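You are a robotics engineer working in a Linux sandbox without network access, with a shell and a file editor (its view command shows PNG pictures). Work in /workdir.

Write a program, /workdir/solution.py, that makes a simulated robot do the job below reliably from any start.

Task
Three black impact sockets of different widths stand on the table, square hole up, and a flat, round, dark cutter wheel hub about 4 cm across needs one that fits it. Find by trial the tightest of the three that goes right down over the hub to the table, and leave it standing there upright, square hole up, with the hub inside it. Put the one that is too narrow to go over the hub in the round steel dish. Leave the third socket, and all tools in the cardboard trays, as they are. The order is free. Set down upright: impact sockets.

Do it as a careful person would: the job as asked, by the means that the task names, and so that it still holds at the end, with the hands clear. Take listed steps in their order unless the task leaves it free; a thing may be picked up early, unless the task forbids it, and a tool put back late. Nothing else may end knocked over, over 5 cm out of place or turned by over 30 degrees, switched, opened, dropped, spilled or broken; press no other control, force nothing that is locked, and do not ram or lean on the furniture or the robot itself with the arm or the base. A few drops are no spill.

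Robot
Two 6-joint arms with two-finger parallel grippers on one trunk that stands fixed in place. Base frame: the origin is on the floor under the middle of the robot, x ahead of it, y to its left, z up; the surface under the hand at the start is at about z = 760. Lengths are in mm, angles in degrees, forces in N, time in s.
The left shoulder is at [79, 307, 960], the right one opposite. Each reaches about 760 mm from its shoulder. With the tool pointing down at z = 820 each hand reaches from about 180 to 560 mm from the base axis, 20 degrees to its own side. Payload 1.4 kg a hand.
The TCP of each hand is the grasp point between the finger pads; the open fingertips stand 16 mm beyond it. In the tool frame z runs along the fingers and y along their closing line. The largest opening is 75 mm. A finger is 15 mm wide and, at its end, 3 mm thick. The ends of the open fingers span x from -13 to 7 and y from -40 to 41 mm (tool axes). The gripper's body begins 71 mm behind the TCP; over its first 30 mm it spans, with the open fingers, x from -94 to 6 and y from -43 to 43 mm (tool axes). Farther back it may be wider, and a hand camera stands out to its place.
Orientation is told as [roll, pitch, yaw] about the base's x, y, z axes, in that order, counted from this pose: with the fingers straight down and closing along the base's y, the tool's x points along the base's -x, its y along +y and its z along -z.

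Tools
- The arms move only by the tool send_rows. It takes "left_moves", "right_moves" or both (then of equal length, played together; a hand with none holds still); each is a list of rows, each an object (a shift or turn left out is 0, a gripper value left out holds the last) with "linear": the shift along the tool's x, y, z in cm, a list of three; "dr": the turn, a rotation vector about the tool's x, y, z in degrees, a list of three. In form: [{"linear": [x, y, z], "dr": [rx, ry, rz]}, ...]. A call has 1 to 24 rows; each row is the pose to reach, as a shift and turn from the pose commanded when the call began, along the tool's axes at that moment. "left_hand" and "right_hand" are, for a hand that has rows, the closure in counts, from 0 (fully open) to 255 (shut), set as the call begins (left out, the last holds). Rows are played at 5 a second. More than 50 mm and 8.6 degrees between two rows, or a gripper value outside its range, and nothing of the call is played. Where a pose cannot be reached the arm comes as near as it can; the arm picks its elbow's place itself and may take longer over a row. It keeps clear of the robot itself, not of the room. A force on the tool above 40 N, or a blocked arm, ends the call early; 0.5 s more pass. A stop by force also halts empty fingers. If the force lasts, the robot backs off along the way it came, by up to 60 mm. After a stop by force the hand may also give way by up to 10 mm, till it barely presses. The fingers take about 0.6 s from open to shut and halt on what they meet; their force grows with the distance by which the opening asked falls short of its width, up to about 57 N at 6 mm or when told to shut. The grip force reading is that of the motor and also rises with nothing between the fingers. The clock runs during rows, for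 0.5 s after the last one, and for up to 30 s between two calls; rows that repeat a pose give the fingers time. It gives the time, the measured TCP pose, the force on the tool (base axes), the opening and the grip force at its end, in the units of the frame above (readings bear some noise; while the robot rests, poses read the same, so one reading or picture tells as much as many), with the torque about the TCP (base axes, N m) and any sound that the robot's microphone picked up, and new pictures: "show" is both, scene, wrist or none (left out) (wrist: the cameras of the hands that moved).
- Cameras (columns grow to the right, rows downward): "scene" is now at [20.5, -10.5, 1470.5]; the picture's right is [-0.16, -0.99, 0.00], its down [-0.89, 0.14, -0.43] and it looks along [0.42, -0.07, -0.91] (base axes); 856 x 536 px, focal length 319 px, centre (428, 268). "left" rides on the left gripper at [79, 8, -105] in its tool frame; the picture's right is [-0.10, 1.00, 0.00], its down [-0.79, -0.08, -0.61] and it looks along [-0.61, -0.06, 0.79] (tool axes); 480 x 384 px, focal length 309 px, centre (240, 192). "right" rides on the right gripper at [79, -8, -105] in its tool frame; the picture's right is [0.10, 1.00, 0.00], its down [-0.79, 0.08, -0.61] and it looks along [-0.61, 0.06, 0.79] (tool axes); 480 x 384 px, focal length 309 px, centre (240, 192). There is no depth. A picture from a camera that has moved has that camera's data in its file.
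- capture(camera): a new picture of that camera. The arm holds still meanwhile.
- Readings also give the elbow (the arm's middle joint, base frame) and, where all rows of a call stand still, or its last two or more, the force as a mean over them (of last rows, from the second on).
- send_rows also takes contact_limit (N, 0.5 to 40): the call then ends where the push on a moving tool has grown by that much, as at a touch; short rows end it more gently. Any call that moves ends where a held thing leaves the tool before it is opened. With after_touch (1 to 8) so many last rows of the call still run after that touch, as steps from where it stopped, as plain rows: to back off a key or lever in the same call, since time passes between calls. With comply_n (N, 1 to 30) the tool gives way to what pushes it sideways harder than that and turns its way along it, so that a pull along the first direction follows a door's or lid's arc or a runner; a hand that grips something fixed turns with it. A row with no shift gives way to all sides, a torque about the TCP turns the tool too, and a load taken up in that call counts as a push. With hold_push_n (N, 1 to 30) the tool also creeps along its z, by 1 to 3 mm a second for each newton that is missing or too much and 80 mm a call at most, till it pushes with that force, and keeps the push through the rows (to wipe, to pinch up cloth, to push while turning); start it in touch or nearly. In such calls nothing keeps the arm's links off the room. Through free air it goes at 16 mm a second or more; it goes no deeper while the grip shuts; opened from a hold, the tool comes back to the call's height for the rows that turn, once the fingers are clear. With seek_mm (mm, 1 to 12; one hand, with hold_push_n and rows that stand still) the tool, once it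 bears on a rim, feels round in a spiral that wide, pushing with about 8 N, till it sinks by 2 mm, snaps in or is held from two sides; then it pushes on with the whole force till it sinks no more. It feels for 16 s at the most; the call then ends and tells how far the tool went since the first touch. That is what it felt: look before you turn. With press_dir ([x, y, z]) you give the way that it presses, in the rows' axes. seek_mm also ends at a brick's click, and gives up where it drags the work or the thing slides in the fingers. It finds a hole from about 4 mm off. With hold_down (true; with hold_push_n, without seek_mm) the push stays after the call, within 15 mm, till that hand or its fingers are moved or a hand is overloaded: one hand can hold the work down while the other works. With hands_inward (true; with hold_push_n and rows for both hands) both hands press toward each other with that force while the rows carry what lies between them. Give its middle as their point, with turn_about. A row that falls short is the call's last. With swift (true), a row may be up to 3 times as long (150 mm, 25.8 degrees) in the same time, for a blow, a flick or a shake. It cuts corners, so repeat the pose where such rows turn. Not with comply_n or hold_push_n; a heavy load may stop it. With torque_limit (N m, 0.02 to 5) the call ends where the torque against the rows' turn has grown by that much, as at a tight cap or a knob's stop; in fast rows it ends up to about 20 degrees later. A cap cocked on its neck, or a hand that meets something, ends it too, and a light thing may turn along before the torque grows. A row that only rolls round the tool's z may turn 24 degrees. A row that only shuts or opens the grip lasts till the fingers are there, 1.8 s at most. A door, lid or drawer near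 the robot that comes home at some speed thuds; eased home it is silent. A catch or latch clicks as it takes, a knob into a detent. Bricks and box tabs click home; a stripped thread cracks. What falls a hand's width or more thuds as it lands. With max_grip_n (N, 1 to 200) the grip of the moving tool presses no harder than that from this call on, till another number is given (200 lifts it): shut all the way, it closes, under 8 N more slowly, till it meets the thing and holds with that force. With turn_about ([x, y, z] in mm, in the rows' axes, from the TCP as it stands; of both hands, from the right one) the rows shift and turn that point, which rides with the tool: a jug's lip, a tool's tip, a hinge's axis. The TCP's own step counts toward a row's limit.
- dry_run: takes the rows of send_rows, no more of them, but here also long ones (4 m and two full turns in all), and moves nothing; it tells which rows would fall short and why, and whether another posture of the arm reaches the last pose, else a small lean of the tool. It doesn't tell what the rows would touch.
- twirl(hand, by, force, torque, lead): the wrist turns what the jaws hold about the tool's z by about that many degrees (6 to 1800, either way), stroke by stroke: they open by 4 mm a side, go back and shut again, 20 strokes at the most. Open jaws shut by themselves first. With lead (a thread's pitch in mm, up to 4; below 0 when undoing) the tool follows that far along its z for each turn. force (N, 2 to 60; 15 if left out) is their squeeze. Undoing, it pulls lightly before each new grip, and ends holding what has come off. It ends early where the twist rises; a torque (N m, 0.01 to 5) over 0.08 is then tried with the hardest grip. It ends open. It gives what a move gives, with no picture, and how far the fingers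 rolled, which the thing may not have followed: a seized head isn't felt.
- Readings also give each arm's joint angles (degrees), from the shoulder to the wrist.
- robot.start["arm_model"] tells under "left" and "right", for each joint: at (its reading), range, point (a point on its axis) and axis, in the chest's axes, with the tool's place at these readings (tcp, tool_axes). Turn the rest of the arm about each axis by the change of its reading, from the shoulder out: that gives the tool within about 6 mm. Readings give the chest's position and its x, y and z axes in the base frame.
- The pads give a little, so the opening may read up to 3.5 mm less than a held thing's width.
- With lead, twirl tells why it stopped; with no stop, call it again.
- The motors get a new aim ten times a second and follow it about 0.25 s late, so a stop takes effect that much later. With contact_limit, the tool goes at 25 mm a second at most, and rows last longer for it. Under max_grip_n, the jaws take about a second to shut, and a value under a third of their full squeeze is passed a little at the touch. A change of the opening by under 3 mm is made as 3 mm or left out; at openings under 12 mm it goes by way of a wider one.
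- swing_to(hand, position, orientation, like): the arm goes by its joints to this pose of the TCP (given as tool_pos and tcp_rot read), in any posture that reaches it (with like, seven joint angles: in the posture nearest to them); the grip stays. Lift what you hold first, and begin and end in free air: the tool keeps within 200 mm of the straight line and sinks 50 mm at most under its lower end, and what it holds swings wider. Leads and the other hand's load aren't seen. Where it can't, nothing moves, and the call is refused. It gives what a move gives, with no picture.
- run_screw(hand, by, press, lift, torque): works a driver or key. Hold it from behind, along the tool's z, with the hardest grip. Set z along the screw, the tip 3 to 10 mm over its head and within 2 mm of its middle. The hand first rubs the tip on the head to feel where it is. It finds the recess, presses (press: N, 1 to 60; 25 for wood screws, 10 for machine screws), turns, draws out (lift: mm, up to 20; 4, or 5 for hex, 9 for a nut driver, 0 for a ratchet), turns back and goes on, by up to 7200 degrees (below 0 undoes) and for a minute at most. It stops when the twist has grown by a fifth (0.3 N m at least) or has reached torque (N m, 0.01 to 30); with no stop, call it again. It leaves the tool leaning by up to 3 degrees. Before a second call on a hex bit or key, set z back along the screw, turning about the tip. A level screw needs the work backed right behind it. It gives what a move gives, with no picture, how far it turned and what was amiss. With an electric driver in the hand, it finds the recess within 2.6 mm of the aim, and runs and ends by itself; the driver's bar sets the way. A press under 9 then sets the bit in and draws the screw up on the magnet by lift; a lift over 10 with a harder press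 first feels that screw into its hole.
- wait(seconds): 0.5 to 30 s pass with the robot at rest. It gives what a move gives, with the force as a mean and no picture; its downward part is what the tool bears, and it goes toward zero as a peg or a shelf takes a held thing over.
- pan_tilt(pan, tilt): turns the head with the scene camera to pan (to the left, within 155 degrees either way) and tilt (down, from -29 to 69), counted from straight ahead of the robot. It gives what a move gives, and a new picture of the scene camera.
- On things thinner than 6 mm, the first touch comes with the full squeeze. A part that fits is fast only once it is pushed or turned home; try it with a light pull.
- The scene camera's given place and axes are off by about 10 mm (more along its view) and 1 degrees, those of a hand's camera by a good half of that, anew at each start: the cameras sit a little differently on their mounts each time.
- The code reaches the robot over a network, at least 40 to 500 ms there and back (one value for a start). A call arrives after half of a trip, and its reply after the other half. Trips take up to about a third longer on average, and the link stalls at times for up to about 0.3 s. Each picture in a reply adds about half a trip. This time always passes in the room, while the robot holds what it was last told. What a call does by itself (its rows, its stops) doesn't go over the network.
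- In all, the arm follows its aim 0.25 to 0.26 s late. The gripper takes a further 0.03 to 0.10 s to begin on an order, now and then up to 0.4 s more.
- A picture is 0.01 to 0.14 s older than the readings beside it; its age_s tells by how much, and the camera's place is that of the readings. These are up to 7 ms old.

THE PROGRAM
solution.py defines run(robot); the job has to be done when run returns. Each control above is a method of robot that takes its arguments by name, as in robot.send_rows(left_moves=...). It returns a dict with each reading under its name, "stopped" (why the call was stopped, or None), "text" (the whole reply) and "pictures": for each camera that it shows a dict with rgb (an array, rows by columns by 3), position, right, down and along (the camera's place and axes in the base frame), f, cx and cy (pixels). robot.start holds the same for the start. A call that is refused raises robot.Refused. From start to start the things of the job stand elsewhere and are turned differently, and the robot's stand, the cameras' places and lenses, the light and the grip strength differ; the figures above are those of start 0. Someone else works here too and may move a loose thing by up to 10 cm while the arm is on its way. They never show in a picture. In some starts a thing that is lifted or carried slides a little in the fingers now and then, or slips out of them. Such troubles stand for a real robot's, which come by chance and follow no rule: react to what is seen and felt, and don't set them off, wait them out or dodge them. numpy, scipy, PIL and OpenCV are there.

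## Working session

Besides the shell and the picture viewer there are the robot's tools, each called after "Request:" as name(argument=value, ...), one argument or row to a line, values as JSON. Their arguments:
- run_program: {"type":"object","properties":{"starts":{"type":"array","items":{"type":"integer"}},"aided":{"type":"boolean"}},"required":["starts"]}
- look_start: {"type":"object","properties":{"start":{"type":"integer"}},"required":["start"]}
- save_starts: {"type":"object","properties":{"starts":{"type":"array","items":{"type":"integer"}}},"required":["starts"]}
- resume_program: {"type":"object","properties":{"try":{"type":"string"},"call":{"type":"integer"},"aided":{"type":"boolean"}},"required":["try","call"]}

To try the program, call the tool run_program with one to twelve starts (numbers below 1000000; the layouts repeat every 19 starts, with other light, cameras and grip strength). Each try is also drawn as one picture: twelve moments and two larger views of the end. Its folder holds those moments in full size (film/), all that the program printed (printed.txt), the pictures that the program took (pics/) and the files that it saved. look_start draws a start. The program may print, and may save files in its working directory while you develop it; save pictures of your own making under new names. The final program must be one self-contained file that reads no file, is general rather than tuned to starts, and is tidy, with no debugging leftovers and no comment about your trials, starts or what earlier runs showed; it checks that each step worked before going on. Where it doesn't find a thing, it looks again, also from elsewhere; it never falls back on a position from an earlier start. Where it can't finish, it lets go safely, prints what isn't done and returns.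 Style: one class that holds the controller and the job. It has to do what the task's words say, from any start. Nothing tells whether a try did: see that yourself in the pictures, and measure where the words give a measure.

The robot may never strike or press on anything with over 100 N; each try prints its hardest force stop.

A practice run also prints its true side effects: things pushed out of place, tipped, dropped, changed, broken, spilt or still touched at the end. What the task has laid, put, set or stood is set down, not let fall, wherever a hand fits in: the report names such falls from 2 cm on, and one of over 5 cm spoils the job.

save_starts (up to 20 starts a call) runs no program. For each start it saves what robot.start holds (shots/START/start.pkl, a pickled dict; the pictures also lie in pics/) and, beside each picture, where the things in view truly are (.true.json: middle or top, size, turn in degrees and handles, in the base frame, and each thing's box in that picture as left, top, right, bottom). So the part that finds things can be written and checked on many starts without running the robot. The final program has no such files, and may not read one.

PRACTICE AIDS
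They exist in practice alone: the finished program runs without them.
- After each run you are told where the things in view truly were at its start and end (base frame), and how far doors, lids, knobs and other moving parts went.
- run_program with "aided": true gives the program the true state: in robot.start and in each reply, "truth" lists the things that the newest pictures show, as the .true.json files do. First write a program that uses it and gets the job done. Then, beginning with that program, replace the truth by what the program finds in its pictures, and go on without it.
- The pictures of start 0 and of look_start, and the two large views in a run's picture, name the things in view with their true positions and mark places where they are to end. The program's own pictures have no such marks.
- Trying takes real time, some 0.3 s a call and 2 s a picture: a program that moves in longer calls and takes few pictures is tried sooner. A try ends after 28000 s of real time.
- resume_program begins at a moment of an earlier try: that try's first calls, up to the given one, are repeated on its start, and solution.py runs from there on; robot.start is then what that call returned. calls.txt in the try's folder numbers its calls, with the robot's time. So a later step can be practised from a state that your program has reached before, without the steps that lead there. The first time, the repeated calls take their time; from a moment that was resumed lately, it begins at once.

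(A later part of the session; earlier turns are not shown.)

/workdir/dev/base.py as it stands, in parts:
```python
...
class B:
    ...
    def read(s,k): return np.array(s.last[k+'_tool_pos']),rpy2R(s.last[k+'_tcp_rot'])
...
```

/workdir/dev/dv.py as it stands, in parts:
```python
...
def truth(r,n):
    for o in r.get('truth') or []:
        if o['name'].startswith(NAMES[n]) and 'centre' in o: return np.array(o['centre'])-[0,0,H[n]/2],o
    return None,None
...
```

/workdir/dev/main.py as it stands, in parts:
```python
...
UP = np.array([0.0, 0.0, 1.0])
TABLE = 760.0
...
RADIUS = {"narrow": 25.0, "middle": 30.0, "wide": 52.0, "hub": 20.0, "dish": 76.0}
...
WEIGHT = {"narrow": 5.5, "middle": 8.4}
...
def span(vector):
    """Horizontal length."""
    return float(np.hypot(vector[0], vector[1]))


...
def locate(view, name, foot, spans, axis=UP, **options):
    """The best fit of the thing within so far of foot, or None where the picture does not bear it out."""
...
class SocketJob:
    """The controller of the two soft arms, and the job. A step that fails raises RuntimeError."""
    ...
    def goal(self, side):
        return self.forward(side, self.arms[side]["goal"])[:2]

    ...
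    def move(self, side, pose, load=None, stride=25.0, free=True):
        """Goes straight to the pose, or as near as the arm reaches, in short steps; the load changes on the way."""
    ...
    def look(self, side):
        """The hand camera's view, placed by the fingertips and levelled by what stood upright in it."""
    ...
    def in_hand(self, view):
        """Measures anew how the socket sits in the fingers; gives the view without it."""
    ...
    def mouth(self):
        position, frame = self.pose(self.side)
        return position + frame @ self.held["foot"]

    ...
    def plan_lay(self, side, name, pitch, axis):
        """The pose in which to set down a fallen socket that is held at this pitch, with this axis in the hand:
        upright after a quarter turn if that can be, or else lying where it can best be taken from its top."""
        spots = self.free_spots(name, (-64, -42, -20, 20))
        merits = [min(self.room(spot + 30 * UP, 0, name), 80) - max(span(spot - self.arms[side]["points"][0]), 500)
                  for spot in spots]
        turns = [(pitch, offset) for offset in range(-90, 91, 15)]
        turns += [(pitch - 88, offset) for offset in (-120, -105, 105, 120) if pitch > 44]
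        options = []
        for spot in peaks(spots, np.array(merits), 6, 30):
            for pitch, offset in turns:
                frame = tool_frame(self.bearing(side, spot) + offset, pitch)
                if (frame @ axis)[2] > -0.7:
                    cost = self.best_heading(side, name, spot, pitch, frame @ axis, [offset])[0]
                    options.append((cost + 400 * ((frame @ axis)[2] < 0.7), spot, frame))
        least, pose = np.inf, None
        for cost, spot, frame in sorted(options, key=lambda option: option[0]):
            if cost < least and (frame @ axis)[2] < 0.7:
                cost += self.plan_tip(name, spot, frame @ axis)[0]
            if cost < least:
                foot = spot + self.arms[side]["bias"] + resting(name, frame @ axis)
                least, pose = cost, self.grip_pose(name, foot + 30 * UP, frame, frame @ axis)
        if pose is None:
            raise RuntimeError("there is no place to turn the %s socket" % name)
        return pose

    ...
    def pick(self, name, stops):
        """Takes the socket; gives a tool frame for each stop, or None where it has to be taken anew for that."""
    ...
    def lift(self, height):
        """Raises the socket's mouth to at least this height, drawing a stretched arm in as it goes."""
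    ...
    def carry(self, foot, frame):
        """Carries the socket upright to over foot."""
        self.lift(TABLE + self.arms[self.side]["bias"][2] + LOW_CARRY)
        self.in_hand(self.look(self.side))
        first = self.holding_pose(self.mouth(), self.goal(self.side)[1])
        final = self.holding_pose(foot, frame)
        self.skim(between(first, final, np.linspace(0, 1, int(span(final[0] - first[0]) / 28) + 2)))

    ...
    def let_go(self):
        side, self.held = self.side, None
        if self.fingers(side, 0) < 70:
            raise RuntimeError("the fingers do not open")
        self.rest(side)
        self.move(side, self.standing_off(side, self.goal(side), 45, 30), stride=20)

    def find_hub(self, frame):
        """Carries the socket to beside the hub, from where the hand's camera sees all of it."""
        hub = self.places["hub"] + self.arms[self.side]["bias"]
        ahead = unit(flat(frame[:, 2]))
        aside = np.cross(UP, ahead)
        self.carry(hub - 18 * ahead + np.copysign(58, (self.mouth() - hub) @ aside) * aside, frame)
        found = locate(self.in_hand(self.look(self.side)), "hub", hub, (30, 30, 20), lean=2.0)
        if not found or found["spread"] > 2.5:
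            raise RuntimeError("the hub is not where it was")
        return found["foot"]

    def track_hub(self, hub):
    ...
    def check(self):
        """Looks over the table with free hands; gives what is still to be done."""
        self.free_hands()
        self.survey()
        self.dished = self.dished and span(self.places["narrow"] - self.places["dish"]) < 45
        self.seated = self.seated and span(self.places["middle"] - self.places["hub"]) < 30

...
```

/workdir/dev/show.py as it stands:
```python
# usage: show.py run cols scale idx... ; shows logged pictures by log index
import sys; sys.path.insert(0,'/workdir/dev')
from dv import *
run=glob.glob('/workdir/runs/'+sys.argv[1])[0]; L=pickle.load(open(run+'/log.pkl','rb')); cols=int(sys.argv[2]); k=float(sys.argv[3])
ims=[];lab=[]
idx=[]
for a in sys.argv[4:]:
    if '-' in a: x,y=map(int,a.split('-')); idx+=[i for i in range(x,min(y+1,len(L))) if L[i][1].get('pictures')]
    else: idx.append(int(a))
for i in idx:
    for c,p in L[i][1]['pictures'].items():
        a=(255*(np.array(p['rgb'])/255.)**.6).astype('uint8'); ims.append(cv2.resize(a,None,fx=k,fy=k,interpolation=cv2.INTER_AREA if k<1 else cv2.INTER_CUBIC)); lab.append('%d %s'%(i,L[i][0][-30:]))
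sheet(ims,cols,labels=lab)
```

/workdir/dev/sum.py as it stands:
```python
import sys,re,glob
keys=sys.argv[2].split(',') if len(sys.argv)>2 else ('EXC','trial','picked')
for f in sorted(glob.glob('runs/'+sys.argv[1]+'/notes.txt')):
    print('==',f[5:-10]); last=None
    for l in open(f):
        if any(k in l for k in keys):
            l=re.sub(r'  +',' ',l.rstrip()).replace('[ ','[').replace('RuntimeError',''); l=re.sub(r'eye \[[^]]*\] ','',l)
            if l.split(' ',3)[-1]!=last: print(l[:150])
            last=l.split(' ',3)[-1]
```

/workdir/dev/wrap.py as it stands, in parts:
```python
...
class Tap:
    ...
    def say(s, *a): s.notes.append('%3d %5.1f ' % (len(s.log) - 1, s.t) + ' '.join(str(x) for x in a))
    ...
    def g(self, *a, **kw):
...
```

View /tmp/m.png

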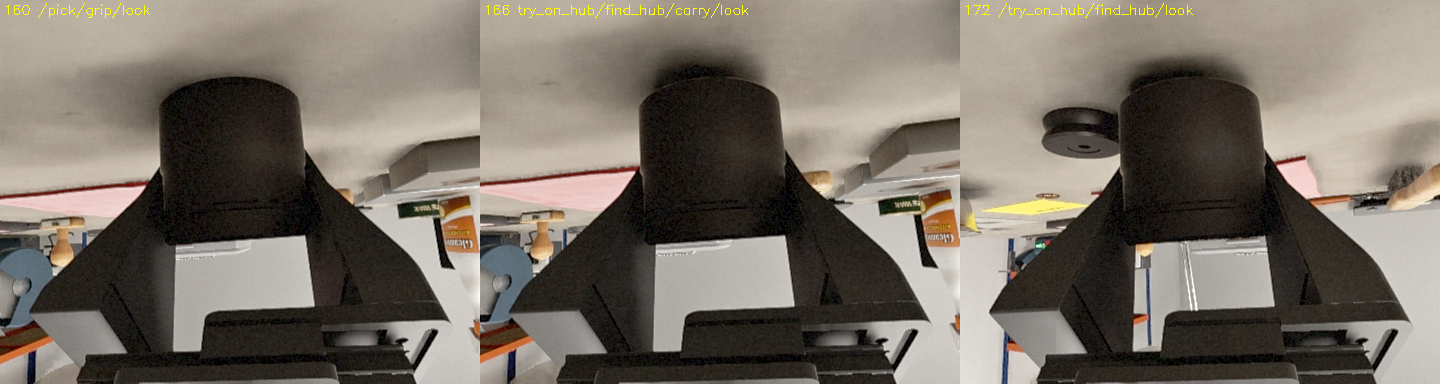

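```bash
cd /workdir; python - <<'E'
s=open('dev/main.py').read()
def rep(a,b):
    global s
    assert s.count(a)==1,(a,s.count(a)); s=s.replace(a,b)
rep('''        aside = np.cross(UP, ahead)
        self.carry(hub - 18 * ahead + np.copysign(58, (self.mouth() - hub) @ aside) * aside, frame)
        found = locate(self.in_hand(self.look(self.side)), "hub", hub, (30, 30, 20), lean=2.0)
        if not found or found["spread"] > 2.5:
            raise RuntimeError("the hub is not where it was")
        return found["foot"]
''','''        aside = np.cross(UP, ahead) * np.copysign(1, np.cross(ahead, self.mouth() - hub)[2])
        for out, back in ((61, 18), (76, 30), (-66, 24)):
            self.carry(hub - back * ahead + out * aside, frame)
            found = locate(self.in_hand(self.look(self.side)), "hub", hub, (30, 30, 20), lean=2.0)
            if found and found["spread"] < 2.5:
                return found["foot"]
        raise RuntimeError("the hub is not where it was")
''')
rep("(pitch - 88, offset)","(pitch - 93, offset)")
open('dev/main.py','w').write(s)
E
cat > dev/e17.py <<'E'

# topples a socket at a random place near the hub, then runs the job
_run = SocketJob.run
def _job(self):
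    tap = self.robot; g = np.random.default_rng(int(abs(tap.start['left_tool_pos'][0] * 10 + tap.start['right_tool_pos'][1] * 1000)))
    name = "middle" if g.random() < 0.4 else "narrow"
    for k in range(4):
        try:
            self.check(); P = self.places
            while True:
                spot = P["hub"] + [g.uniform(-30, 50), g.uniform(-150, 90), 0]
                if all(span(spot - w) > RADIUS[o] + 45 for o, w in P.items() if o != name): break
            frame, = self.pick(name, [spot])
            if not self.held: break
            frame = self.goal(self.side)[1] if frame is None else frame
            self.carry(spot + self.arms[self.side]["bias"], frame); self.lift(TABLE + 35)
            p, f = self.goal(self.side)
            self.move(self.side, (p, f @ Rot.from_euler("z", g.choice([-75, 75]), degrees=True).as_matrix()))
            self.move(self.side, self.goal(self.side), load=WEIGHT[name] * 0.5, free=False)
            self.let_go(); break
        except (RuntimeError, tap.Refused) as e: print("setup:", e)
    tap.wait(seconds=2.0); tap.capture(camera="scene"); tap.say("lying", name, tap.truth[name])
    _run(self)
SocketJob.run = _job
ROUNDS = 16
E
cat dev/main.py dev/wrap.py dev/e17.py > solution.py
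```

```text
(no output)
```

Request:
run_program(
  starts=[2,4,5,8,11,12],
  aided=true,
)

```text
start 2: the program ran to its end; ended at 961 s after 935 calls; force stops 0; side effects: socket large tipped; picture: runs/039_start2/film.png
truly, at the start (base frame, mm): large impact socket middle [690.0, 170.0, 788.0], turned -90.0 degrees; cutter wheel hub middle [650.0, 50.0, 767.0], turned -90.0 degrees; loose impact socket middle [710.0, -50.0, 788.0], turned -90.0 degrees; dish top [660.0, -200.0, 774.0], turned -90.0 degrees; giant impact socket middle [650.0, 320.0, 802.0], turned -90.0 degrees; steel parts dish middle [660.0, -200.0, 781.0], turned -90.0 degrees
truly, at the end (base frame, mm): large impact socket middle [648.0, -71.0, 789.0], turned -114.0 degrees; cutter wheel hub middle [650.0, 50.0, 767.0], turned -90.0 degrees; loose impact socket middle [664.0, -205.0, 802.0], turned -111.0 degrees; dish top [663.0, -204.0, 774.0], turned -94.0 degrees; giant impact socket middle [650.0, 320.0, 802.0], turned -90.0 degrees; vice screw bar middle [451.0, -710.0, 806.0], turned to 0.0 degrees (shut 0.0, open 200.0); steel flat bar middle [600.0, -520.0, 764.0], turned -90.0 degrees; vice jaw middle [525.0, -710.0, 830.0], slid to 0.0 (shut 0.0, open 80.0)
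truly, parts that move: vice jaw slides from 0 (shut) to 80 (open) mm: 0 at the start, 0 to 0 on the way, 0 at the end; vice screw bar turns from 0 (shut) to 200 (open) degrees: 0 at the start, 0 to 0 on the way, 0 at the end; pliers handle turns from 0 (shut) to 32 (open) degrees: 1.2 at the start, 0.8 to 1.2 on the way, 1.2 at the end
setup: the middle socket is not where it was
setup: the socket left the fingers
Starting over: there is no free place for the middle socket
Starting over: there is no free place for the middle socket
Starting over: there is no free place for the middle socket
Starting over: there is no free place for the middle socket
Starting over: there is no free place for the middle socket
Starting over: there is no free place for the middle socket
Starting over: there is no free place for the middle socket
Starting over: there is no free place for the middle socket
Starting over: the middle socket is not where it was
Starting over: the middle socket is not where it was
Starting over: the middle socket is not where it was
Starting over: the middle socket is not where it was
Starting over: the middle socket is not where it was
Not done: no socket stands over the hub.

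start 4: the program ran to its end; ended at 844 s after 865 calls; force stops 0; side effects: dish was pushed out of place; f cutter wheel hub was pushed out of place; picture: runs/039_start4/film.png
truly, at the start (base frame, mm): large impact socket middle [540.0, 120.0, 788.0], turned -90.0 degrees; cutter wheel hub middle [500.0, 0.0, 767.0], turned -90.0 degrees; loose impact socket middle [560.0, -100.0, 788.0], turned -90.0 degrees; dish top [510.0, -250.0, 774.0], turned -90.0 degrees; giant impact socket middle [500.0, 270.0, 802.0], turned -90.0 degrees; steel parts dish middle [510.0, -250.0, 781.0], turned -90.0 degrees; coin middle [630.0, -190.0, 761.0], turned -90.0 degrees; lot ticket middle [680.0, -280.0, 760.0], turned -90.0 degrees; steel flat bar middle [450.0, -570.0, 764.0], turned -90.0 degrees
truly, at the end (base frame, mm): large impact socket middle [518.0, 143.0, 788.0], turned -172.0 degrees; cutter wheel hub middle [574.0, -4.0, 767.0], turned -90.0 degrees; loose impact socket middle [476.0, 74.0, 788.0], turned -28.0 degrees; dish top [629.0, 3.0, 783.0], turned -15.0 degrees; giant impact socket middle [500.0, 270.0, 802.0], turned -90.0 degrees; steel flat bar middle [450.0, -570.0, 764.0], turned -90.0 degrees; vice jaw middle [375.0, -760.0, 830.0], slid to 0.0 (shut 0.0, open 80.0); vice screw bar middle [301.0, -760.0, 806.0], turned to 0.0 degrees (shut 0.0, open 200.0); oil sprayer trigger middle [623.0, -780.0, 985.0], turned to -0.0 degrees (shut 0.0, open 20.0); oily rag middle [669.0, -533.0, 761.0], its own corners [[551.0, -413.0, 761.0], [550.0, -651.0, 761.0], [783.0, -656.0, 761.0], [790.0, -416.0, 761.0]], 100% lying open
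truly, parts that move: vice jaw slides from 0 (shut) to 80 (open) mm: 0 at the start, 0 to 0 on the way, 0 at the end; vice screw bar turns from 0 (shut) to 200 (open) degrees: 0 at the start, 0 to 0 on the way, 0 at the end; oil sprayer trigger turns from 0 (shut) to 20 (open) degrees: -0 at the start, -0 to -0 on the way, -0 at the end; cash box key turns from 0 (shut) to 90 (open) degrees: 0 at the start, 0 to 0 on the way, 0 at the end; pliers handle turns from 0 (shut) to 32 (open) degrees: 1.2 at the start, 0.8 to 1.2 on the way, 1.2 at the end
setup: the narrow socket is not where it was
setup: the narrow socket is not where it was
setup: the narrow socket is not where it was
setup: the narrow socket is not where it was
Starting over: the narrow socket is not where it was
Starting over: the narrow socket is not where it was
Starting over: the narrow socket is not where it was
Starting over: the narrow socket is not where it was
Starting over: the narrow socket is not where it was
Starting over: the narrow socket is not where it was
Starting over: the narrow socket is not where it was
Starting over: the hand does not settle round the narrow socket
Starting over: the dish is not where it was
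Starting over: there is no free place for the socket
Starting over: the hub is not under the socket
Starting over: there is no free place for the middle socket
Starting over: the hub is not under the socket
Starting over: the middle socket is not where it was
Starting over: not found: hub
Starting over: not found: hub
Not done: the socket that is too narrow does not stand in the dish.
Not done: no socket stands over the hub.

start 5: the program ran to its end; ended at 605 s after 265 calls; force stops 0; side effects: socket large tipped; picture: runs/039_start5/film.png
truly, at the start (base frame, mm): large impact socket middle [490.0, 120.0, 788.0], turned -90.0 degrees; cutter wheel hub middle [450.0, 0.0, 767.0], turned -90.0 degrees; loose impact socket middle [510.0, -100.0, 788.0], turned -90.0 degrees; giant impact socket middle [450.0, 270.0, 802.0], turned -90.0 degrees; steel parts dish middle [460.0, -250.0, 781.0], turned -90.0 degrees; coin middle [580.0, -190.0, 761.0], turned -90.0 degrees; steel bench block middle [620.0, 300.0, 771.0], turned -90.0 degrees; lot ticket middle [630.0, -280.0, 760.0], turned -90.0 degrees
truly, at the end (base frame, mm): large impact socket middle [711.0, 120.0, 790.0], turned -170.0 degrees; cutter wheel hub middle [450.0, 0.0, 767.0], turned -90.0 degrees; loose impact socket middle [510.0, -100.0, 788.0], turned -90.0 degrees; dish top [460.0, -250.0, 774.0], turned -90.0 degrees; giant impact socket middle [450.0, 270.0, 802.0], turned -90.0 degrees; steel flat bar middle [400.0, -570.0, 764.0], turned -90.0 degrees; vice jaw middle [325.0, -760.0, 830.0], slid to 0.0 (shut 0.0, open 80.0); oil sprayer trigger middle [573.0, -780.0, 985.0], turned to -0.0 degrees (shut 0.0, open 20.0); oily rag middle [619.0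, -533.0, 761.0], its own corners [[501.0, -413.0, 761.0], [500.0, -651.0, 761.0], [733.0, -656.0, 761.0], [740.0, -416.0, 761.0]], 100% lying open; steel parts dish middle [460.0, -250.0, 781.0], turned -90.0 degrees; oil sprayer middle [610.0, -780.0, 895.0], turned 0.0 degrees; flat screwdriver middle [695.0, 640.0, 776.0], turned 0.0 degrees; steel bench block middle [620.0, 300.0, 771.0], turned -90.0 degrees; chrome socket middle [700.0, 440.0, 780.0], turned -90.0 degrees; combination pliers middle [694.0, 576.0, 769.0], turned 0.0 degrees; pliers handle middle [706.0, 553.0, 770.0], turned to 0.8 degrees (shut 0.0, open 32.0)
truly, parts that move: vice jaw slides from 0 (shut) to 80 (open) mm: 0 at the start, 0 to 0 on the way, 0 at the end; vice screw bar turns from 0 (shut) to 200 (open) degrees: 0 at the start, 0 to 0 on the way, 0 at the end; oil sprayer trigger turns from 0 (shut) to 20 (open) degrees: -0 at the start, -0 to -0 on the way, -0 at the end; pliers handle turns from 0 (shut) to 32 (open) degrees: 0.8 at the start, 0.8 to 1.2 on the way, 0.8 at the end
setup: the middle socket is not where it was
Starting over: not found: middle
Starting over: not found: middle
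Starting over: not found: middle
Starting over: not found: middle
Starting over: not found: middle
Starting over: not found: middle
Starting over: not found: middle
Starting over: not found: middle
Starting over: not found: middle
Starting over: not found: middle
Starting over: not found: middle
Starting over: not found: middle
Starting over: not found: middle
Starting over: not found: middle
Starting over: not found: middle
Starting over: not found: middle
Not done: the socket that is too narrow does not stand in the dish.
Not done: no socket stands over the hub.

start 8: the program ran to its end; ended at 313 s after 370 calls; force stops 0; side effects: none; picture: runs/039_start8/film.png
truly, at the start (base frame, mm): large impact socket middle [690.0, 70.0, 788.0], turned -90.0 degrees; cutter wheel hub middle [650.0, -50.0, 767.0], turned -90.0 degrees; loose impact socket middle [710.0, -150.0, 788.0], turned -90.0 degrees; dish top [660.0, -300.0, 774.0], turned -90.0 degrees; giant impact socket middle [650.0, 220.0, 802.0], turned -90.0 degrees; steel parts dish middle [660.0, -300.0, 781.0], turned -90.0 degrees
truly, at the end (base frame, mm): large impact socket middle [654.0, -44.0, 788.0], turned -94.0 degrees; loose impact socket middle [660.0, -298.0, 802.0], turned -65.0 degrees; dish top [660.0, -300.0, 774.0], turned -90.0 degrees; giant impact socket middle [650.0, 220.0, 802.0], turned -90.0 degrees; steel flat bar middle [600.0, -620.0, 764.0], turned -90.0 degrees; steel parts dish middle [660.0, -300.0, 781.0], turned -90.0 degrees
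truly, parts that move: pliers handle turns from 0 (shut) to 32 (open) degrees: 1.2 at the start, 1.2 to 1.2 on the way, 1.2 at the end; vice jaw slides from 0 (shut) to 80 (open) mm: 0 at the start, 0 to 0 on the way, 0 at the end; vice screw bar turns from 0 (shut) to 200 (open) degrees: 0 at the start, 0 to 0 on the way, 0 at the end
Done: the narrowest socket stands in the dish, the next one over the hub.

start 11: the program ran to its end; ended at 478 s after 400 calls; force stops 0; side effects: none; picture: runs/039_start11/film.png
truly, at the start (base frame, mm): large impact socket middle [540.0, 70.0, 788.0], turned -90.0 degrees; cutter wheel hub middle [500.0, -50.0, 767.0], turned -90.0 degrees; loose impact socket middle [560.0, -150.0, 788.0], turned -90.0 degrees; dish top [510.0, -300.0, 774.0], turned -90.0 degrees; giant impact socket middle [500.0, 220.0, 802.0], turned -90.0 degrees; steel parts dish middle [510.0, -300.0, 781.0], turned -90.0 degrees; coin middle [630.0, -240.0, 761.0], turned -90.0 degrees; lot ticket middle [680.0, -330.0, 760.0], turned -90.0 degrees
truly, at the end (base frame, mm): large impact socket middle [506.0, -55.0, 788.0], turned -103.0 degrees; loose impact socket middle [509.0, -301.0, 802.0], turned -66.0 degrees; dish top [510.0, -300.0, 774.0], turned -90.0 degrees; giant impact socket middle [500.0, 220.0, 802.0], turned -90.0 degrees; steel flat bar middle [450.0, -620.0, 764.0], turned -90.0 degrees; steel parts dish middle [510.0, -300.0, 781.0], turned -90.0 degrees; vice jaw middle [375.0, -810.0, 830.0], slid to 0.0 (shut 0.0, open 80.0); vice screw bar middle [301.0, -810.0, 806.0], turned to 0.0 degrees (shut 0.0, open 200.0)
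truly, parts that move: vice jaw slides from 0 (shut) to 80 (open) mm: 0 at the start, 0 to 0 on the way, 0 at the end; vice screw bar turns from 0 (shut) to 200 (open) degrees: 0 at the start, 0 to 0 on the way, 0 at the end; pliers handle turns from 0 (shut) to 32 (open) degrees: 1.2 at the start, 0.8 to 1.2 on the way, 0.8 at the end; cash box key turns from 0 (shut) to 90 (open) degrees: 0 at the start, 0 to 0 on the way, 0 at the end; spray bottle trigger turns from 0 (shut) to 20 (open) degrees: -0 at the start, -0 to -0 on the way, -0 at the end
Starting over: the socket left the fingers
Starting over: the narrow socket is not where it was
Done: the narrowest socket stands in the dish, the next one over the hub.

start 12: the program ran to its end; ended at 524 s after 557 calls; force stops 0; side effects: none; picture: runs/039_start12/film.png
truly, at the start (base frame, mm): large impact socket middle [540.0, 120.0, 788.0], turned -90.0 degrees; cutter wheel hub middle [500.0, 0.0, 767.0], turned -90.0 degrees; loose impact socket middle [560.0, -100.0, 788.0], turned -90.0 degrees; giant impact socket middle [500.0, 270.0, 802.0], turned -90.0 degrees; steel parts dish middle [510.0, -250.0, 781.0], turned -90.0 degrees; coin middle [630.0, -190.0, 761.0], turned -90.0 degrees
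truly, at the end (base frame, mm): large impact socket middle [513.0, 4.0, 788.0], turned -102.0 degrees; loose impact socket middle [498.0, -260.0, 802.0], turned -140.0 degrees; dish top [499.0, -263.0, 774.0], turned -85.0 degrees; giant impact socket middle [500.0, 270.0, 802.0], turned -90.0 degrees; steel flat bar middle [450.0, -570.0, 764.0], turned -90.0 degrees; steel parts dish middle [499.0, -263.0, 781.0], turned -85.0 degrees; vice jaw middle [375.0, -760.0, 830.0], slid to 0.0 (shut 0.0, open 80.0); vice screw bar middle [301.0, -760.0, 806.0], turned to 0.0 degrees (shut 0.0, open 200.0); oil sprayer trigger middle [623.0, -780.0, 985.0], turned to -0.0 degrees (shut 0.0, open 20.0); oily rag middle [669.0, -533.0, 761.0], its own corners [[551.0, -413.0, 761.0], [550.0, -651.0, 761.0], [783.0, -656.0, 761.0], [790.0, -416.0, 761.0]], 100% lying open
truly, parts that move: oil sprayer trigger turns from 0 (shut) to 20 (open) degrees: -0 at the start, -0 to -0 on the way, -0 at the end; vice jaw slides from 0 (shut) to 80 (open) mm: 0 at the start, 0 to 0 on the way, 0 at the end; vice screw bar turns from 0 (shut) to 200 (open) degrees: 0 at the start, 0 to 0 on the way, 0 at the end; pliers handle turns from 0 (shut) to 32 (open) degrees: 1.2 at the start, 0.8 to 1.2 on the way, 0.8 at the end; cash box key turns from 0 (shut) to 90 (open) degrees: 0 at the start, 0 to 0 on the way, 0 at the end
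Starting over: the narrow socket is not where it was
Starting over: the narrow socket is not where it was
Starting over: the narrow socket is not where it was
Starting over: the narrow socket is not where it was
Starting over: the narrow socket is not where it was
Starting over: the narrow socket is not where it was
Starting over: the narrow socket is not where it was
Starting over: the narrow socket is not where it was
Starting over: the narrow socket is not where it was
Starting over: the narrow socket is not where it was
Starting over: the hand does not settle round the narrow socket
Done: the narrowest socket stands in the dish, the next one over the hub.
```

```bash
cd /workdir; python dev/sum.py '039_start4' EXC,first,gripped,plan,survey,lying | cut -c1-200 | head -60; python dev/sum.py '039_start12' EXC,first,gripped,plan,lying,put\ down | cut -c1-200 | head -60
```

```text
== 039_start4
 11 10.1 survey {'dish': [-11.0, -3.0, 0.0], 'wide': [-7.0, -5.0, 0.0], 'middle': [-10.0, -5.0, 0.0], 'narrow': [-11.0, -4.0, 0.0], 'hub': [-11.0, -5.
 11 10.1 plan right pitch 44 [12, 27]
 19 19.0 first right narrow axis [0.0 0.0 100.0] bias [16.9 -0.8 -2.1] true [560.0 -100.0 760.0] 0
 19 19.0 plan right pitch 44 [12, 27]
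 23 22.7 EXC /pick/grip ('the narrow socket is not where it was')
 32 31.4 survey {'dish': [-12.0, -3.0, 0.0], 'wide': [-7.0, -5.0, 0.0], 'middle': [-10.0, -5.0, 0.0], 'narrow': [-10.0, -3.0, 0.0], 'hub': [-11.0, -5.
 32 31.4 plan right pitch 38 [56, 41]
 42 41.9 EXC /pick/first_look ('the narrow socket is not where it was')
 57 58.8 survey {'dish': [-12.0, -3.0, 0.0], 'wide': [-7.0, -5.0, 0.0], 'middle': [-10.0, -5.0, 0.0], 'narrow': [-10.0, -3.0, 0.0], 'hub': [-11.0, -5.
 57 58.8 plan right pitch 32 [6, 26]
 64 67.1 first right narrow axis [0.0 0.0 100.0] bias [11.4 -1.3 -7.8] true [567.0 -153.0 760.0] 0
 64 67.1 plan right pitch 32 [6, 26]
 74 79.5 EXC /pick/grip ('the narrow socket is not where it was')
 83 88.2 survey {'dish': [-11.0, -3.0, 0.0], 'wide': [-7.0, -5.0, 0.0], 'middle': [-10.0, -5.0, 0.0], 'narrow': [-10.0, -3.0, 0.0], 'hub': [-11.0, -5.
 83 88.2 plan right pitch 32 [26, 29]
 90 96.2 EXC /pick/first_look ('the narrow socket is not where it was')
 92 103.2 lying narrow (array([567.0, -153.0, 760.0]), 0)
103 113.0 survey {'dish': [-11.0, -3.0, 0.0], 'wide': [-7.0, -5.0, 0.0], 'middle': [-10.0, -5.0, 0.0], 'narrow': [-10.0, -3.0, 0.0], 'hub': [-11.0, -5
103 113.0 plan right pitch 32 [76, 35, 8]
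114 125.2 EXC /pick/first_look ('the narrow socket is not where it was')
133 145.7 survey {'dish': [-11.0, -3.0, 0.0], 'wide': [-7.0, -5.0, 0.0], 'middle': [-10.0, -5.0, 0.0], 'narrow': [-10.0, -3.0, 0.0], 'hub': [-11.0, -5
133 145.7 plan right pitch 38 [46, 35, 8]
142 155.9 EXC /pick/first_look ('the narrow socket is not where it was')
155 171.7 survey {'dish': [-11.0, -3.0, 0.0], 'wide': [-7.0, -5.0, 0.0], 'middle': [-10.0, -5.0, 0.0], 'narrow': [-10.0, -3.0, 0.0], 'hub': [-11.0, -5
155 171.7 plan right pitch 32 [76, 35, 8]
166 183.6 EXC /pick/first_look ('the narrow socket is not where it was')
185 203.4 survey {'dish': [-11.0, -3.0, 0.0], 'wide': [-7.0, -5.0, 0.0], 'middle': [-10.0, -5.0, 0.0], 'narrow': [-10.0, -3.0, 0.0], 'hub': [-11.0, -5
185 203.4 plan right pitch 32 [26, 35, 8]
192 211.7 EXC /pick/first_look ('the narrow socket is not where it was')
203 225.3 survey {'dish': [-11.0, -3.0, 0.0], 'wide': [-7.0, -5.0, 0.0], 'middle': [-10.0, -5.0, 0.0], 'narrow': [-10.0, -3.0, 0.0], 'hub': [-11.0, -5
203 225.3 plan right pitch 38 [56, 35, 8]
213 236.0 EXC /pick/first_look ('the narrow socket is not where it was')
228 252.8 survey {'dish': [-11.0, -3.0, 0.0], 'wide': [-7.0, -5.0, 0.0], 'middle': [-10.0, -5.0, 0.0], 'narrow': [-10.0, -3.0, 0.0], 'hub': [-11.0, -5
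228 252.8 plan right pitch 32 [26, 35, 8]
235 261.3 EXC /pick/first_look ('the narrow socket is not where it was')
246 274.6 survey {'dish': [-11.0, -3.0, 0.0], 'wide': [-7.0, -5.0, 0.0], 'middle': [-10.0, -5.0, 0.0], 'narrow': [-10.0, -3.0, 0.0], 'hub': [-11.0, -5
246 274.6 plan right pitch 32 [76, 35, 8]
257 286.4 EXC /pick/first_look ('the narrow socket is not where it was')
276 306.8 survey {'dish': [-11.0, -3.0, 0.0], 'wide': [-7.0, -5.0, 0.0], 'middle': [-10.0, -5.0, 0.0], 'narrow': [-10.0, -3.0, 0.0], 'hub': [-11.0, -5
276 306.8 plan right pitch 55 [-14, 35, 8]
284 316.7 first right narrow axis [-0.0 0.0 100.0] bias [14.9 -2.5 -0.9] true [567.0 -153.0 760.0] 0
284 316.7 plan right pitch 55 [-14, 35, 8]
315 341.3 EXC /pick/grip ('the hand does not settle round the narrow socket')
325 350.8 survey {'dish': [-11.0, -4.0, 0.0], 'wide': [-7.0, -5.0, 0.0], 'middle': [-10.0, -5.0, 0.0], 'narrow': [-10.0, -4.0, 0.0], 'hub': [-11.0, -5
325 350.8 plan right pitch 44 [-43, 35, 9]
334 361.7 first right narrow axis [0.0 -0.0 100.0] bias [12.6 1.6 3.2] true [578.0 -145.0 760.0] 0
334 361.7 plan right pitch 44 [-43, 35, 9]
353 383.9 gripped right head -43 axis [-69.5 -0.0 -71.9] w 49.0 q3 65
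410 429.2 EXC /put_in_dish ('the dish is not where it was')
488 492.0 EXC /set_aside ('there is no free place for the socket')
504 507.3 survey {'dish': [-17.0, -7.0, -9.0], 'wide': [-7.0, -5.0, 0.0], 'middle': [-10.0, -5.0, 0.0], 'narrow': [-11.0, -11.0, 0.0], 'hub': [-13.0, 
504 507.3 plan left pitch 26 [-51, -75]
513 522.8 first left middle axis [0.0 -0.0 100.0] bias [14.0 -9.9 1.2] true [540.0 120.0 760.0] 0
513 522.8 plan left pitch 26 [-51, -75]
544 552.7 gripped left head -51 axis [-41.1 -0.9 -91.1] w 58.0 q3 70
722 697.4 EXC /try_on_hub ('the hub is not under the socket')
722 697.4 EXC /set_aside ('there is no free place for the middle socket')
746 719.2 survey {'dish': [-11.0, -4.0, -9.0], 'wide': [-7.0, -5.0, 0.0], 'middle': [-9.0, -4.0, 0.0], 'narrow': [-10.0, -5.0, 0.0], 'hub': [-85.0, -1
746 719.2 plan right pitch 55 [86, 65]
== 039_start12
 12 10.6 plan left pitch 44 [-39, -53]
 22 20.9 first left narrow axis [0.0 0.0 100.0] bias [14.6 -2.0 -4.3] true [560.0 -100.0 760.0] 0
 22 20.9 plan left pitch 48 [-29, -53]
 40 35.9 gripped left head -29 axis [-74.8 1.8 -66.4] w 44.0 q3 56
 64 56.8 lying narrow (array([565.0, -79.0, 760.0]), 0)
 83 72.6 plan right pitch 44 [24, 35, 7]
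 91 82.0 first right narrow axis [-0.0 0.0 100.0] bias [19.0 -9.2 -14.5] true [565.0 -79.0 760.0] 0
 91 82.0 plan right pitch 44 [24, 35, 7]
 95 85.5 EXC /pick/grip ('the narrow socket is not where it was')
105 94.4 plan right pitch 38 [68, 35, 7]
116 106.2 EXC /pick/first_look ('the narrow socket is not where it was')
134 124.8 plan right pitch 32 [28, 35, 7]
141 133.0 EXC /pick/first_look ('the narrow socket is not where it was')
152 146.3 plan right pitch 38 [68, 35, 7]
163 157.8 first right narrow axis [14.7 18.2 97.2] bias [22.1 32.7 10.3] true [546.0 -148.0 760.0] 0
163 157.8 plan right pitch 38 [68, 35, 7]
168 165.1 EXC /pick/grip ('the narrow socket is not where it was')
183 177.7 plan right pitch 32 [28, 35, 7]
190 185.9 first right narrow axis [-0.0 -0.0 100.0] bias [16.0 -6.8 -9.5] true [546.0 -148.0 760.0] 0
190 185.9 plan right pitch 32 [28, 35, 7]
194 192.7 EXC /pick/grip ('the narrow socket is not where it was')
205 202.3 plan right pitch 38 [78, 35, 7]
217 214.4 EXC /pick/first_look ('the narrow socket is not where it was')
235 233.1 plan right pitch 32 [48, 35, 7]
244 242.7 EXC /pick/first_look ('the narrow socket is not where it was')
257 257.0 plan right pitch 32 [28, 35, 7]
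264 265.1 EXC /pick/first_look ('the narrow socket is not where it was')
275 278.1 plan right pitch 38 [78, 35, 7]
287 290.3 EXC /pick/first_look ('the narrow socket is not where it was')
305 308.9 plan right pitch 32 [48, 35, 7]
314 318.9 EXC /pick/first_look ('the narrow socket is not where it was')
327 333.7 plan right pitch 55 [-42, 35, 7]
336 344.1 first right narrow axis [0.0 -0.0 100.0] bias [13.8 -17.0 -7.5] true [546.0 -148.0 760.0] 0
336 344.1 plan right pitch 55 [-42, 35, 7]
367 366.8 EXC /pick/grip ('the hand does not settle round the narrow socket')
377 375.8 plan right pitch 55 [-2, 35, 5]
384 384.4 first right narrow axis [0.0 -0.0 100.0] bias [15.7 -11.1 -14.0] true [546.0 -148.0 760.0] 0
384 384.4 plan right pitch 55 [-2, 35, 5]
403 400.2 gripped right head -2 axis [-82.3 -1.3 -56.7] w 44.0 q3 110
478 459.1 plan left pitch 44 [-21, -34]
485 467.4 first left middle axis [-0.0 0.0 100.0] bias [15.3 -1.5 -7.0] true [540.0 120.0 760.0] 0
485 467.4 plan left pitch 44 [-21, -34]
504 482.9 gripped left head -21 axis [-69.3 0.4 -72.1] w 58.0 q3 102
```

```bash
cd /workdir; python dev/show.py 039_start4 3 1 42 64 68 74 90 114 142 284 300-313
```

```text
(no output)
```

View /tmp/m.png

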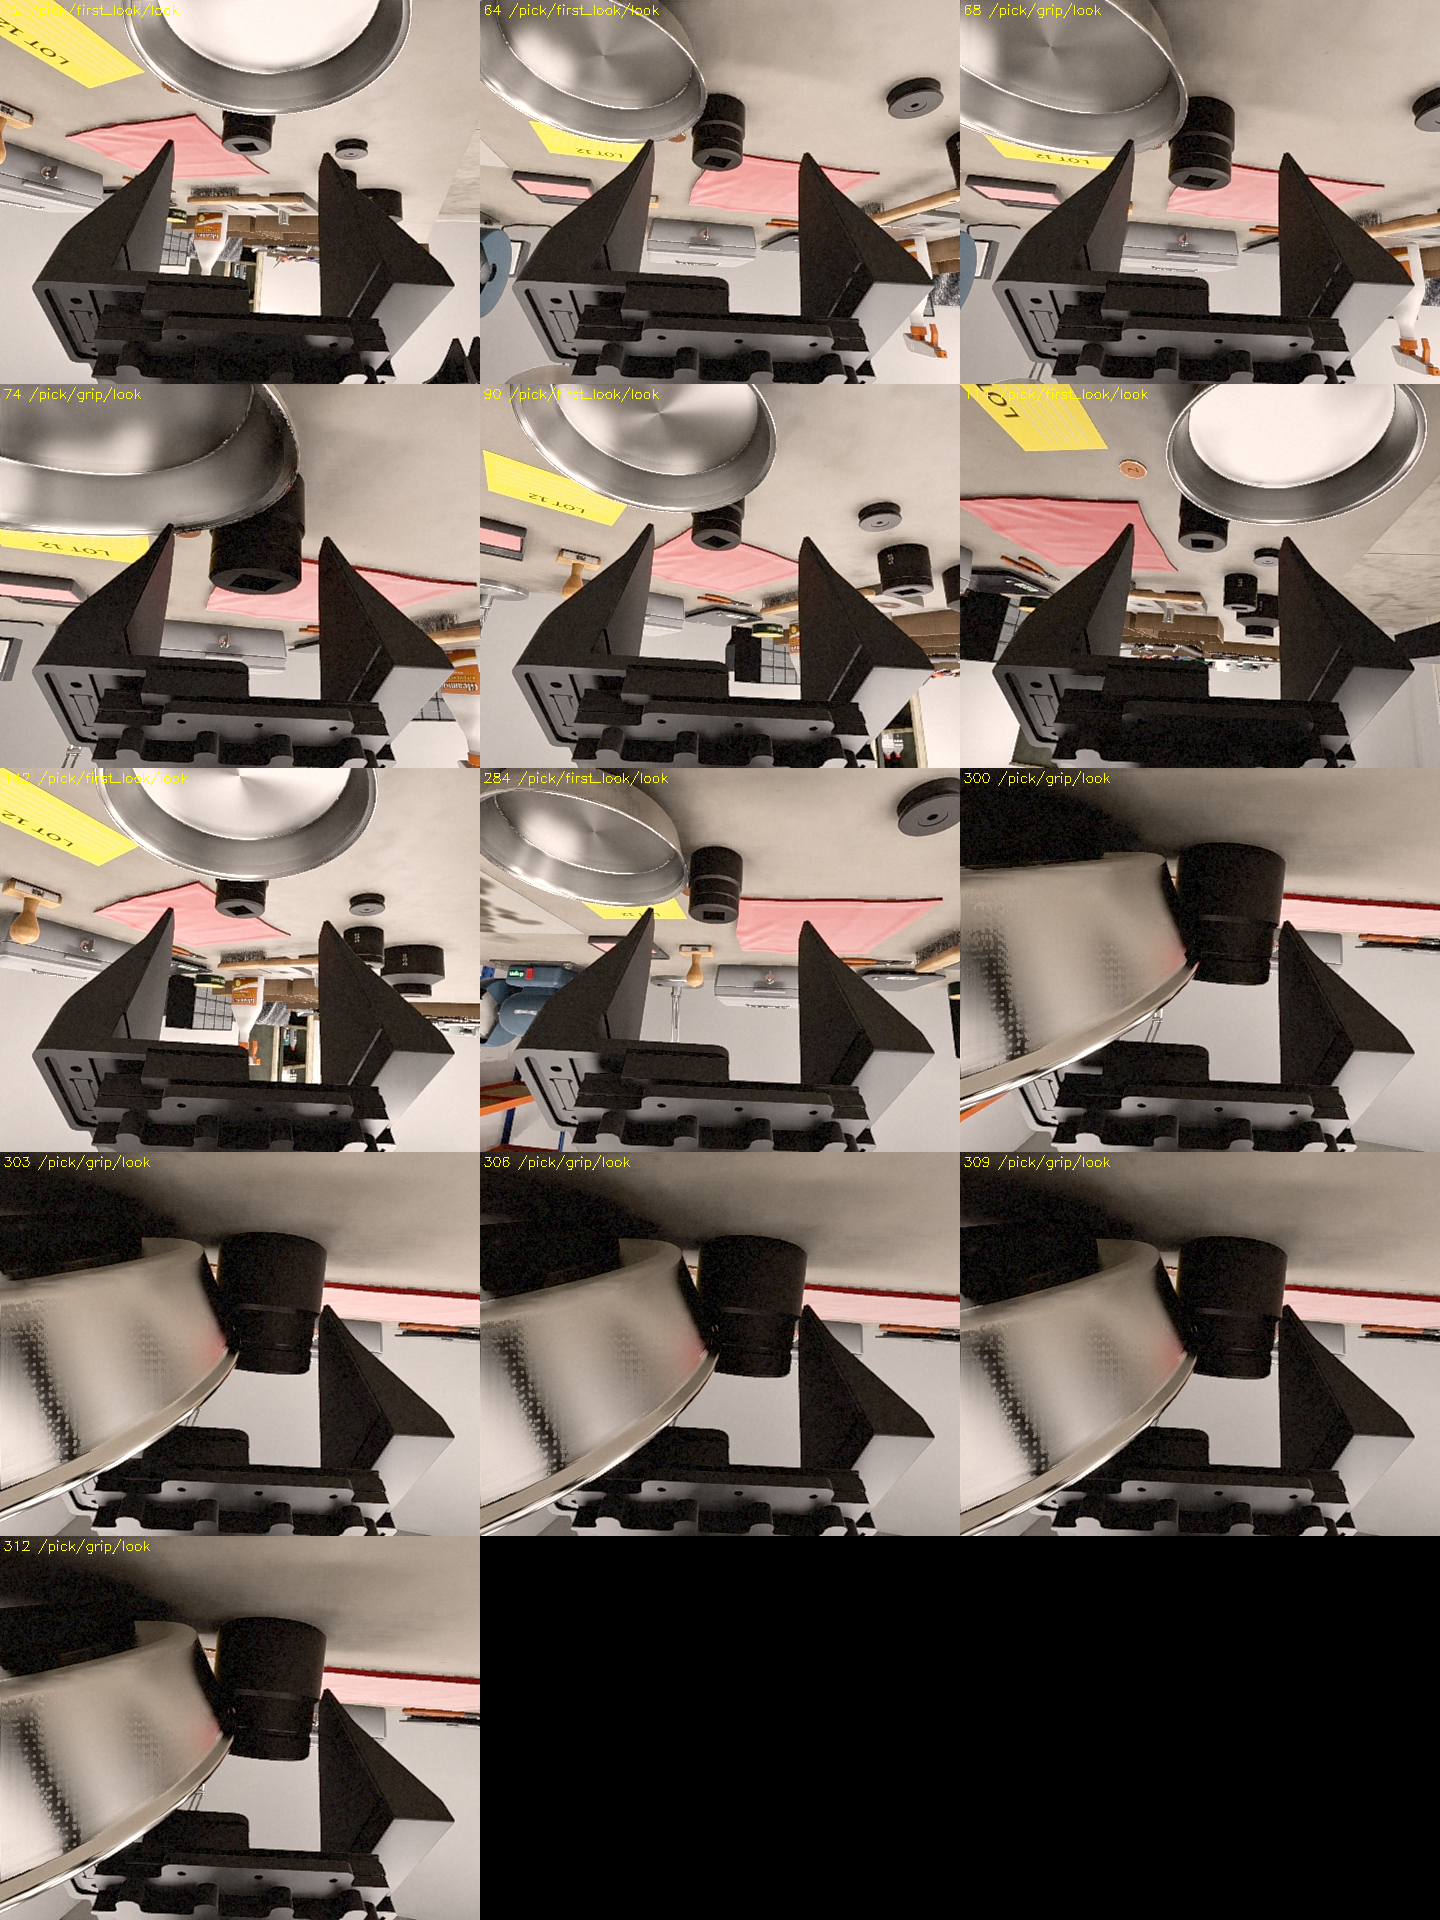

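```bash
cd /workdir; python dev/sum.py '039_start2' EXC,first,gripped,lying,put\ down,stood | cut -c1-170 | head -40;  python dev/sum.py '039_start5' EXC,first,gripped,lying,put\ down,stood | cut -c1-170 | head; python dev/sum.py '039_start8' EXC,first,gripped,lying,put\ down | cut -c1-170; python dev/sum.py '039_start11' EXC,first,gripped,lying,put\ down | cut -c1-170
```

```text
== 039_start2
 20 19.3 first left middle axis [-0.0 -0.0 100.0] bias [3.6 8.4 -0.0] true [690.0 170.0 760.0] 0
 24 22.8 EXC /pick/grip ('the middle socket is not where it was')
 42 40.5 first left middle axis [-0.0 0.0 100.0] bias [1.1 10.2 2.3] true [694.0 235.0 760.0] 0
 61 56.3 gripped left head 33 axis [-78.6 -0.1 -61.8] w 57.0 q3 52
 73 67.2 EXC /carry/skim/move/swing ('the socket left the fingers')
 90 83.9 first left middle axis [-0.0 -0.0 100.0] bias [0.3 9.3 2.0] true [693.0 184.0 760.0] 0
109 99.5 gripped left head 29 axis [-81.6 -0.4 -57.8] w 55.8 q3 52
140 125.9 lying middle (array([665.0, -91.0, 762.0]), 93)
160 150.7 first right narrow axis [-0.0 0.0 100.0] bias [-4.5 16.5 -6.6] true [710.0 -50.0 760.0] 0
182 172.6 gripped right head 20 axis [-82.0 -0.0 -57.3] w 44.1 q3 36
273 242.4 stood True aim [665.7 -207.3 773.5] true {'middle': ([646.0, -73.0, 761.0], 90), 'narrow': ([664.0, -205.0, 774.0], 0)}
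292 267.4 first right middle axis [75.5 65.4 -5.2] bias [-5.4 17.0 -11.1] true [646.0 -73.0 761.0] 90
308 284.5 first right middle axis [73.5 67.6 -5.2] bias [-6.4 18.5 -11.5] true [646.0 -73.0 761.0] 90
325 302.3 gripped right head 40 axis [-70.9 0.0 70.5] w 58.2 q3 57
325 302.3 EXC /pick/tip ('there is no free place for the middle socket')
332 308.9 put down [612.8 -102.5 816.6] [16.6 51.7 76.1 10.0 74.6 -17.8]
356 337.0 first left middle axis [74.6 66.4 -5.2] bias [-4.9 2.5 -5.8] true [645.0 -73.0 761.0] 90
374 355.4 first right middle axis [73.7 67.4 -5.2] bias [-8.2 17.0 -11.5] true [645.0 -73.0 761.0] 90
391 373.4 gripped right head 40 axis [-68.2 0.0 73.1] w 58.2 q3 62
391 373.4 EXC /pick/tip ('there is no free place for the middle socket')
398 379.7 put down [613.4 -103.0 819.0] [16.3 50.2 80.1 4.8 73.7 -16.9]
421 406.9 first right middle axis [75.2 65.8 -5.2] bias [-6.3 15.6 -11.5] true [645.0 -73.0 761.0] 90
437 424.4 first right middle axis [74.8 66.2 -5.2] bias [-6.4 16.9 -9.7] true [645.0 -73.0 761.0] 90
454 442.2 gripped right head 20 axis [-66.9 0.0 74.3] w 58.2 q3 67
454 442.2 EXC /pick/tip ('there is no free place for the middle socket')
461 448.8 put down [606.2 -91.0 815.2] [20.9 48.6 84.8 -1.0 89.9 0.5]
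480 473.4 first right middle axis [95.5 29.1 -5.2] bias [-5.2 15.6 -11.5] true [652.0 -71.0 761.0] 90
499 493.3 first right middle axis [95.2 30.1 -5.2] bias [-4.1 16.1 -11.2] true [652.0 -71.0 761.0] 90
516 511.2 gripped right head 0 axis [-56.8 0.0 82.3] w 58.2 q3 71
516 511.2 EXC /pick/tip ('there is no free place for the middle socket')
526 520.0 put down [607.4 -73.4 817.0] [27.5 49.7 86.7 -8.2 112.2 16.1]
546 539.7 first right middle axis [99.8 3.7 -5.2] bias [-3.8 15.1 -12.5] true [651.0 -72.0 761.0] 90
565 559.5 first right middle axis [99.8 4.2 -5.2] bias [-2.8 15.7 -12.6] true [651.0 -72.0 761.0] 90
582 577.5 gripped right head -10 axis [-59.8 0.0 80.2] w 57.9 q3 62
582 577.5 EXC /pick/tip ('there is no free place for the middle socket')
589 584.0 put down [605.5 -65.9 816.4] [30.0 53.3 77.4 4.0 121.4 26.0]
610 604.5 first right middle axis [98.8 -14.5 -5.2] bias [-6.0 14.6 -12.9] true [652.0 -71.0 761.0] 90
630 625.3 first right middle axis [98.8 -14.5 -5.2] bias [-5.4 14.6 -13.2] true [652.0 -71.0 761.0] 90
647 643.4 gripped right head -20 axis [-59.6 0.0 80.3] w 58.2 q3 49
== 039_start5
 20 19.7 first left middle axis [0.0 -0.0 100.0] bias [5.5 -12.7 6.3] true [490.0 120.0 760.0] 0
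 24 23.2 EXC /pick/grip ('the middle socket is not where it was')
 41 40.8 first left middle axis [-0.0 -0.0 100.0] bias [5.1 -16.8 8.8] true [540.0 37.0 760.0] 0
 60 57.3 gripped left head -29 axis [-70.2 0.3 -71.2] w 56.1 q3 96
 84 79.3 lying middle (array([711.0, 120.0, 762.0]), 92)
100 109.7 EXC /survey ('not found: middle')
== 039_start8
 19 18.9 first right narrow axis [0.0 0.0 100.0] bias [6.5 23.6 -12.7] true [710.0 -150.0 760.0] 0
 38 35.6 gripped right head 12 axis [-81.2 -0.9 -58.3] w 48.0 q3 43
 62 57.3 lying narrow (array([668.0, -169.0, 760.0]), 0)
 91 84.3 first right narrow axis [0.0 -0.0 100.0] bias [8.9 18.6 -10.1] true [668.0 -169.0 760.0] 0
109 99.5 gripped right head -9 axis [-75.7 -0.7 -65.3] w 44.5 q3 53
191 168.5 first left middle axis [0.0 -0.0 100.0] bias [5.7 10.2 2.6] true [690.0 70.0 760.0] 0
225 195.3 gripped left head -21 axis [-81.7 0.6 -57.7] w 56.9 q3 58
== 039_start11
 18 23.0 first right narrow axis [-0.0 -0.0 100.0] bias [4.3 -9.5 -10.9] true [560.0 -150.0 760.0] 0
 36 44.2 gripped right head 18 axis [-69.3 -0.7 -72.1] w 47.8 q3 98
 59 71.2 lying narrow (array([506.0, -192.0, 760.0]), 0)
 87 106.0 first left narrow axis [0.0 -0.0 100.0] bias [-3.7 -23.1 3.6] true [506.0 -192.0 760.0] 0
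105 127.8 gripped left head -67 axis [-78.9 -1.7 -61.4] w 44.9 q3 51
108 132.7 EXC /try_on_hub/find_hub/carry/lift/move/swing ('the socket left the fingers')
136 166.8 EXC /pick/first_look ('the narrow socket is not where it was')
162 202.2 first left narrow axis [-0.0 -0.0 100.0] bias [-3.2 -25.7 4.7] true [504.0 -195.0 760.0] 0
180 226.7 gripped left head -67 axis [-80.0 0.3 -60.0] w 44.1 q3 51
259 315.8 first right narrow axis [-0.0 0.0 100.0] bias [4.8 -9.3 -8.9] true [463.0 -123.0 760.0] 0
277 337.0 gripped right head 25 axis [-70.3 -0.5 -71.2] w 48.0 q3 122
324 393.9 first left middle axis [0.0 0.0 100.0] bias [0.6 -18.3 1.2] true [540.0 70.0 760.0] 0
343 416.1 gripped left head -25 axis [-69.2 -0.0 -72.2] w 58.0 q3 100
```

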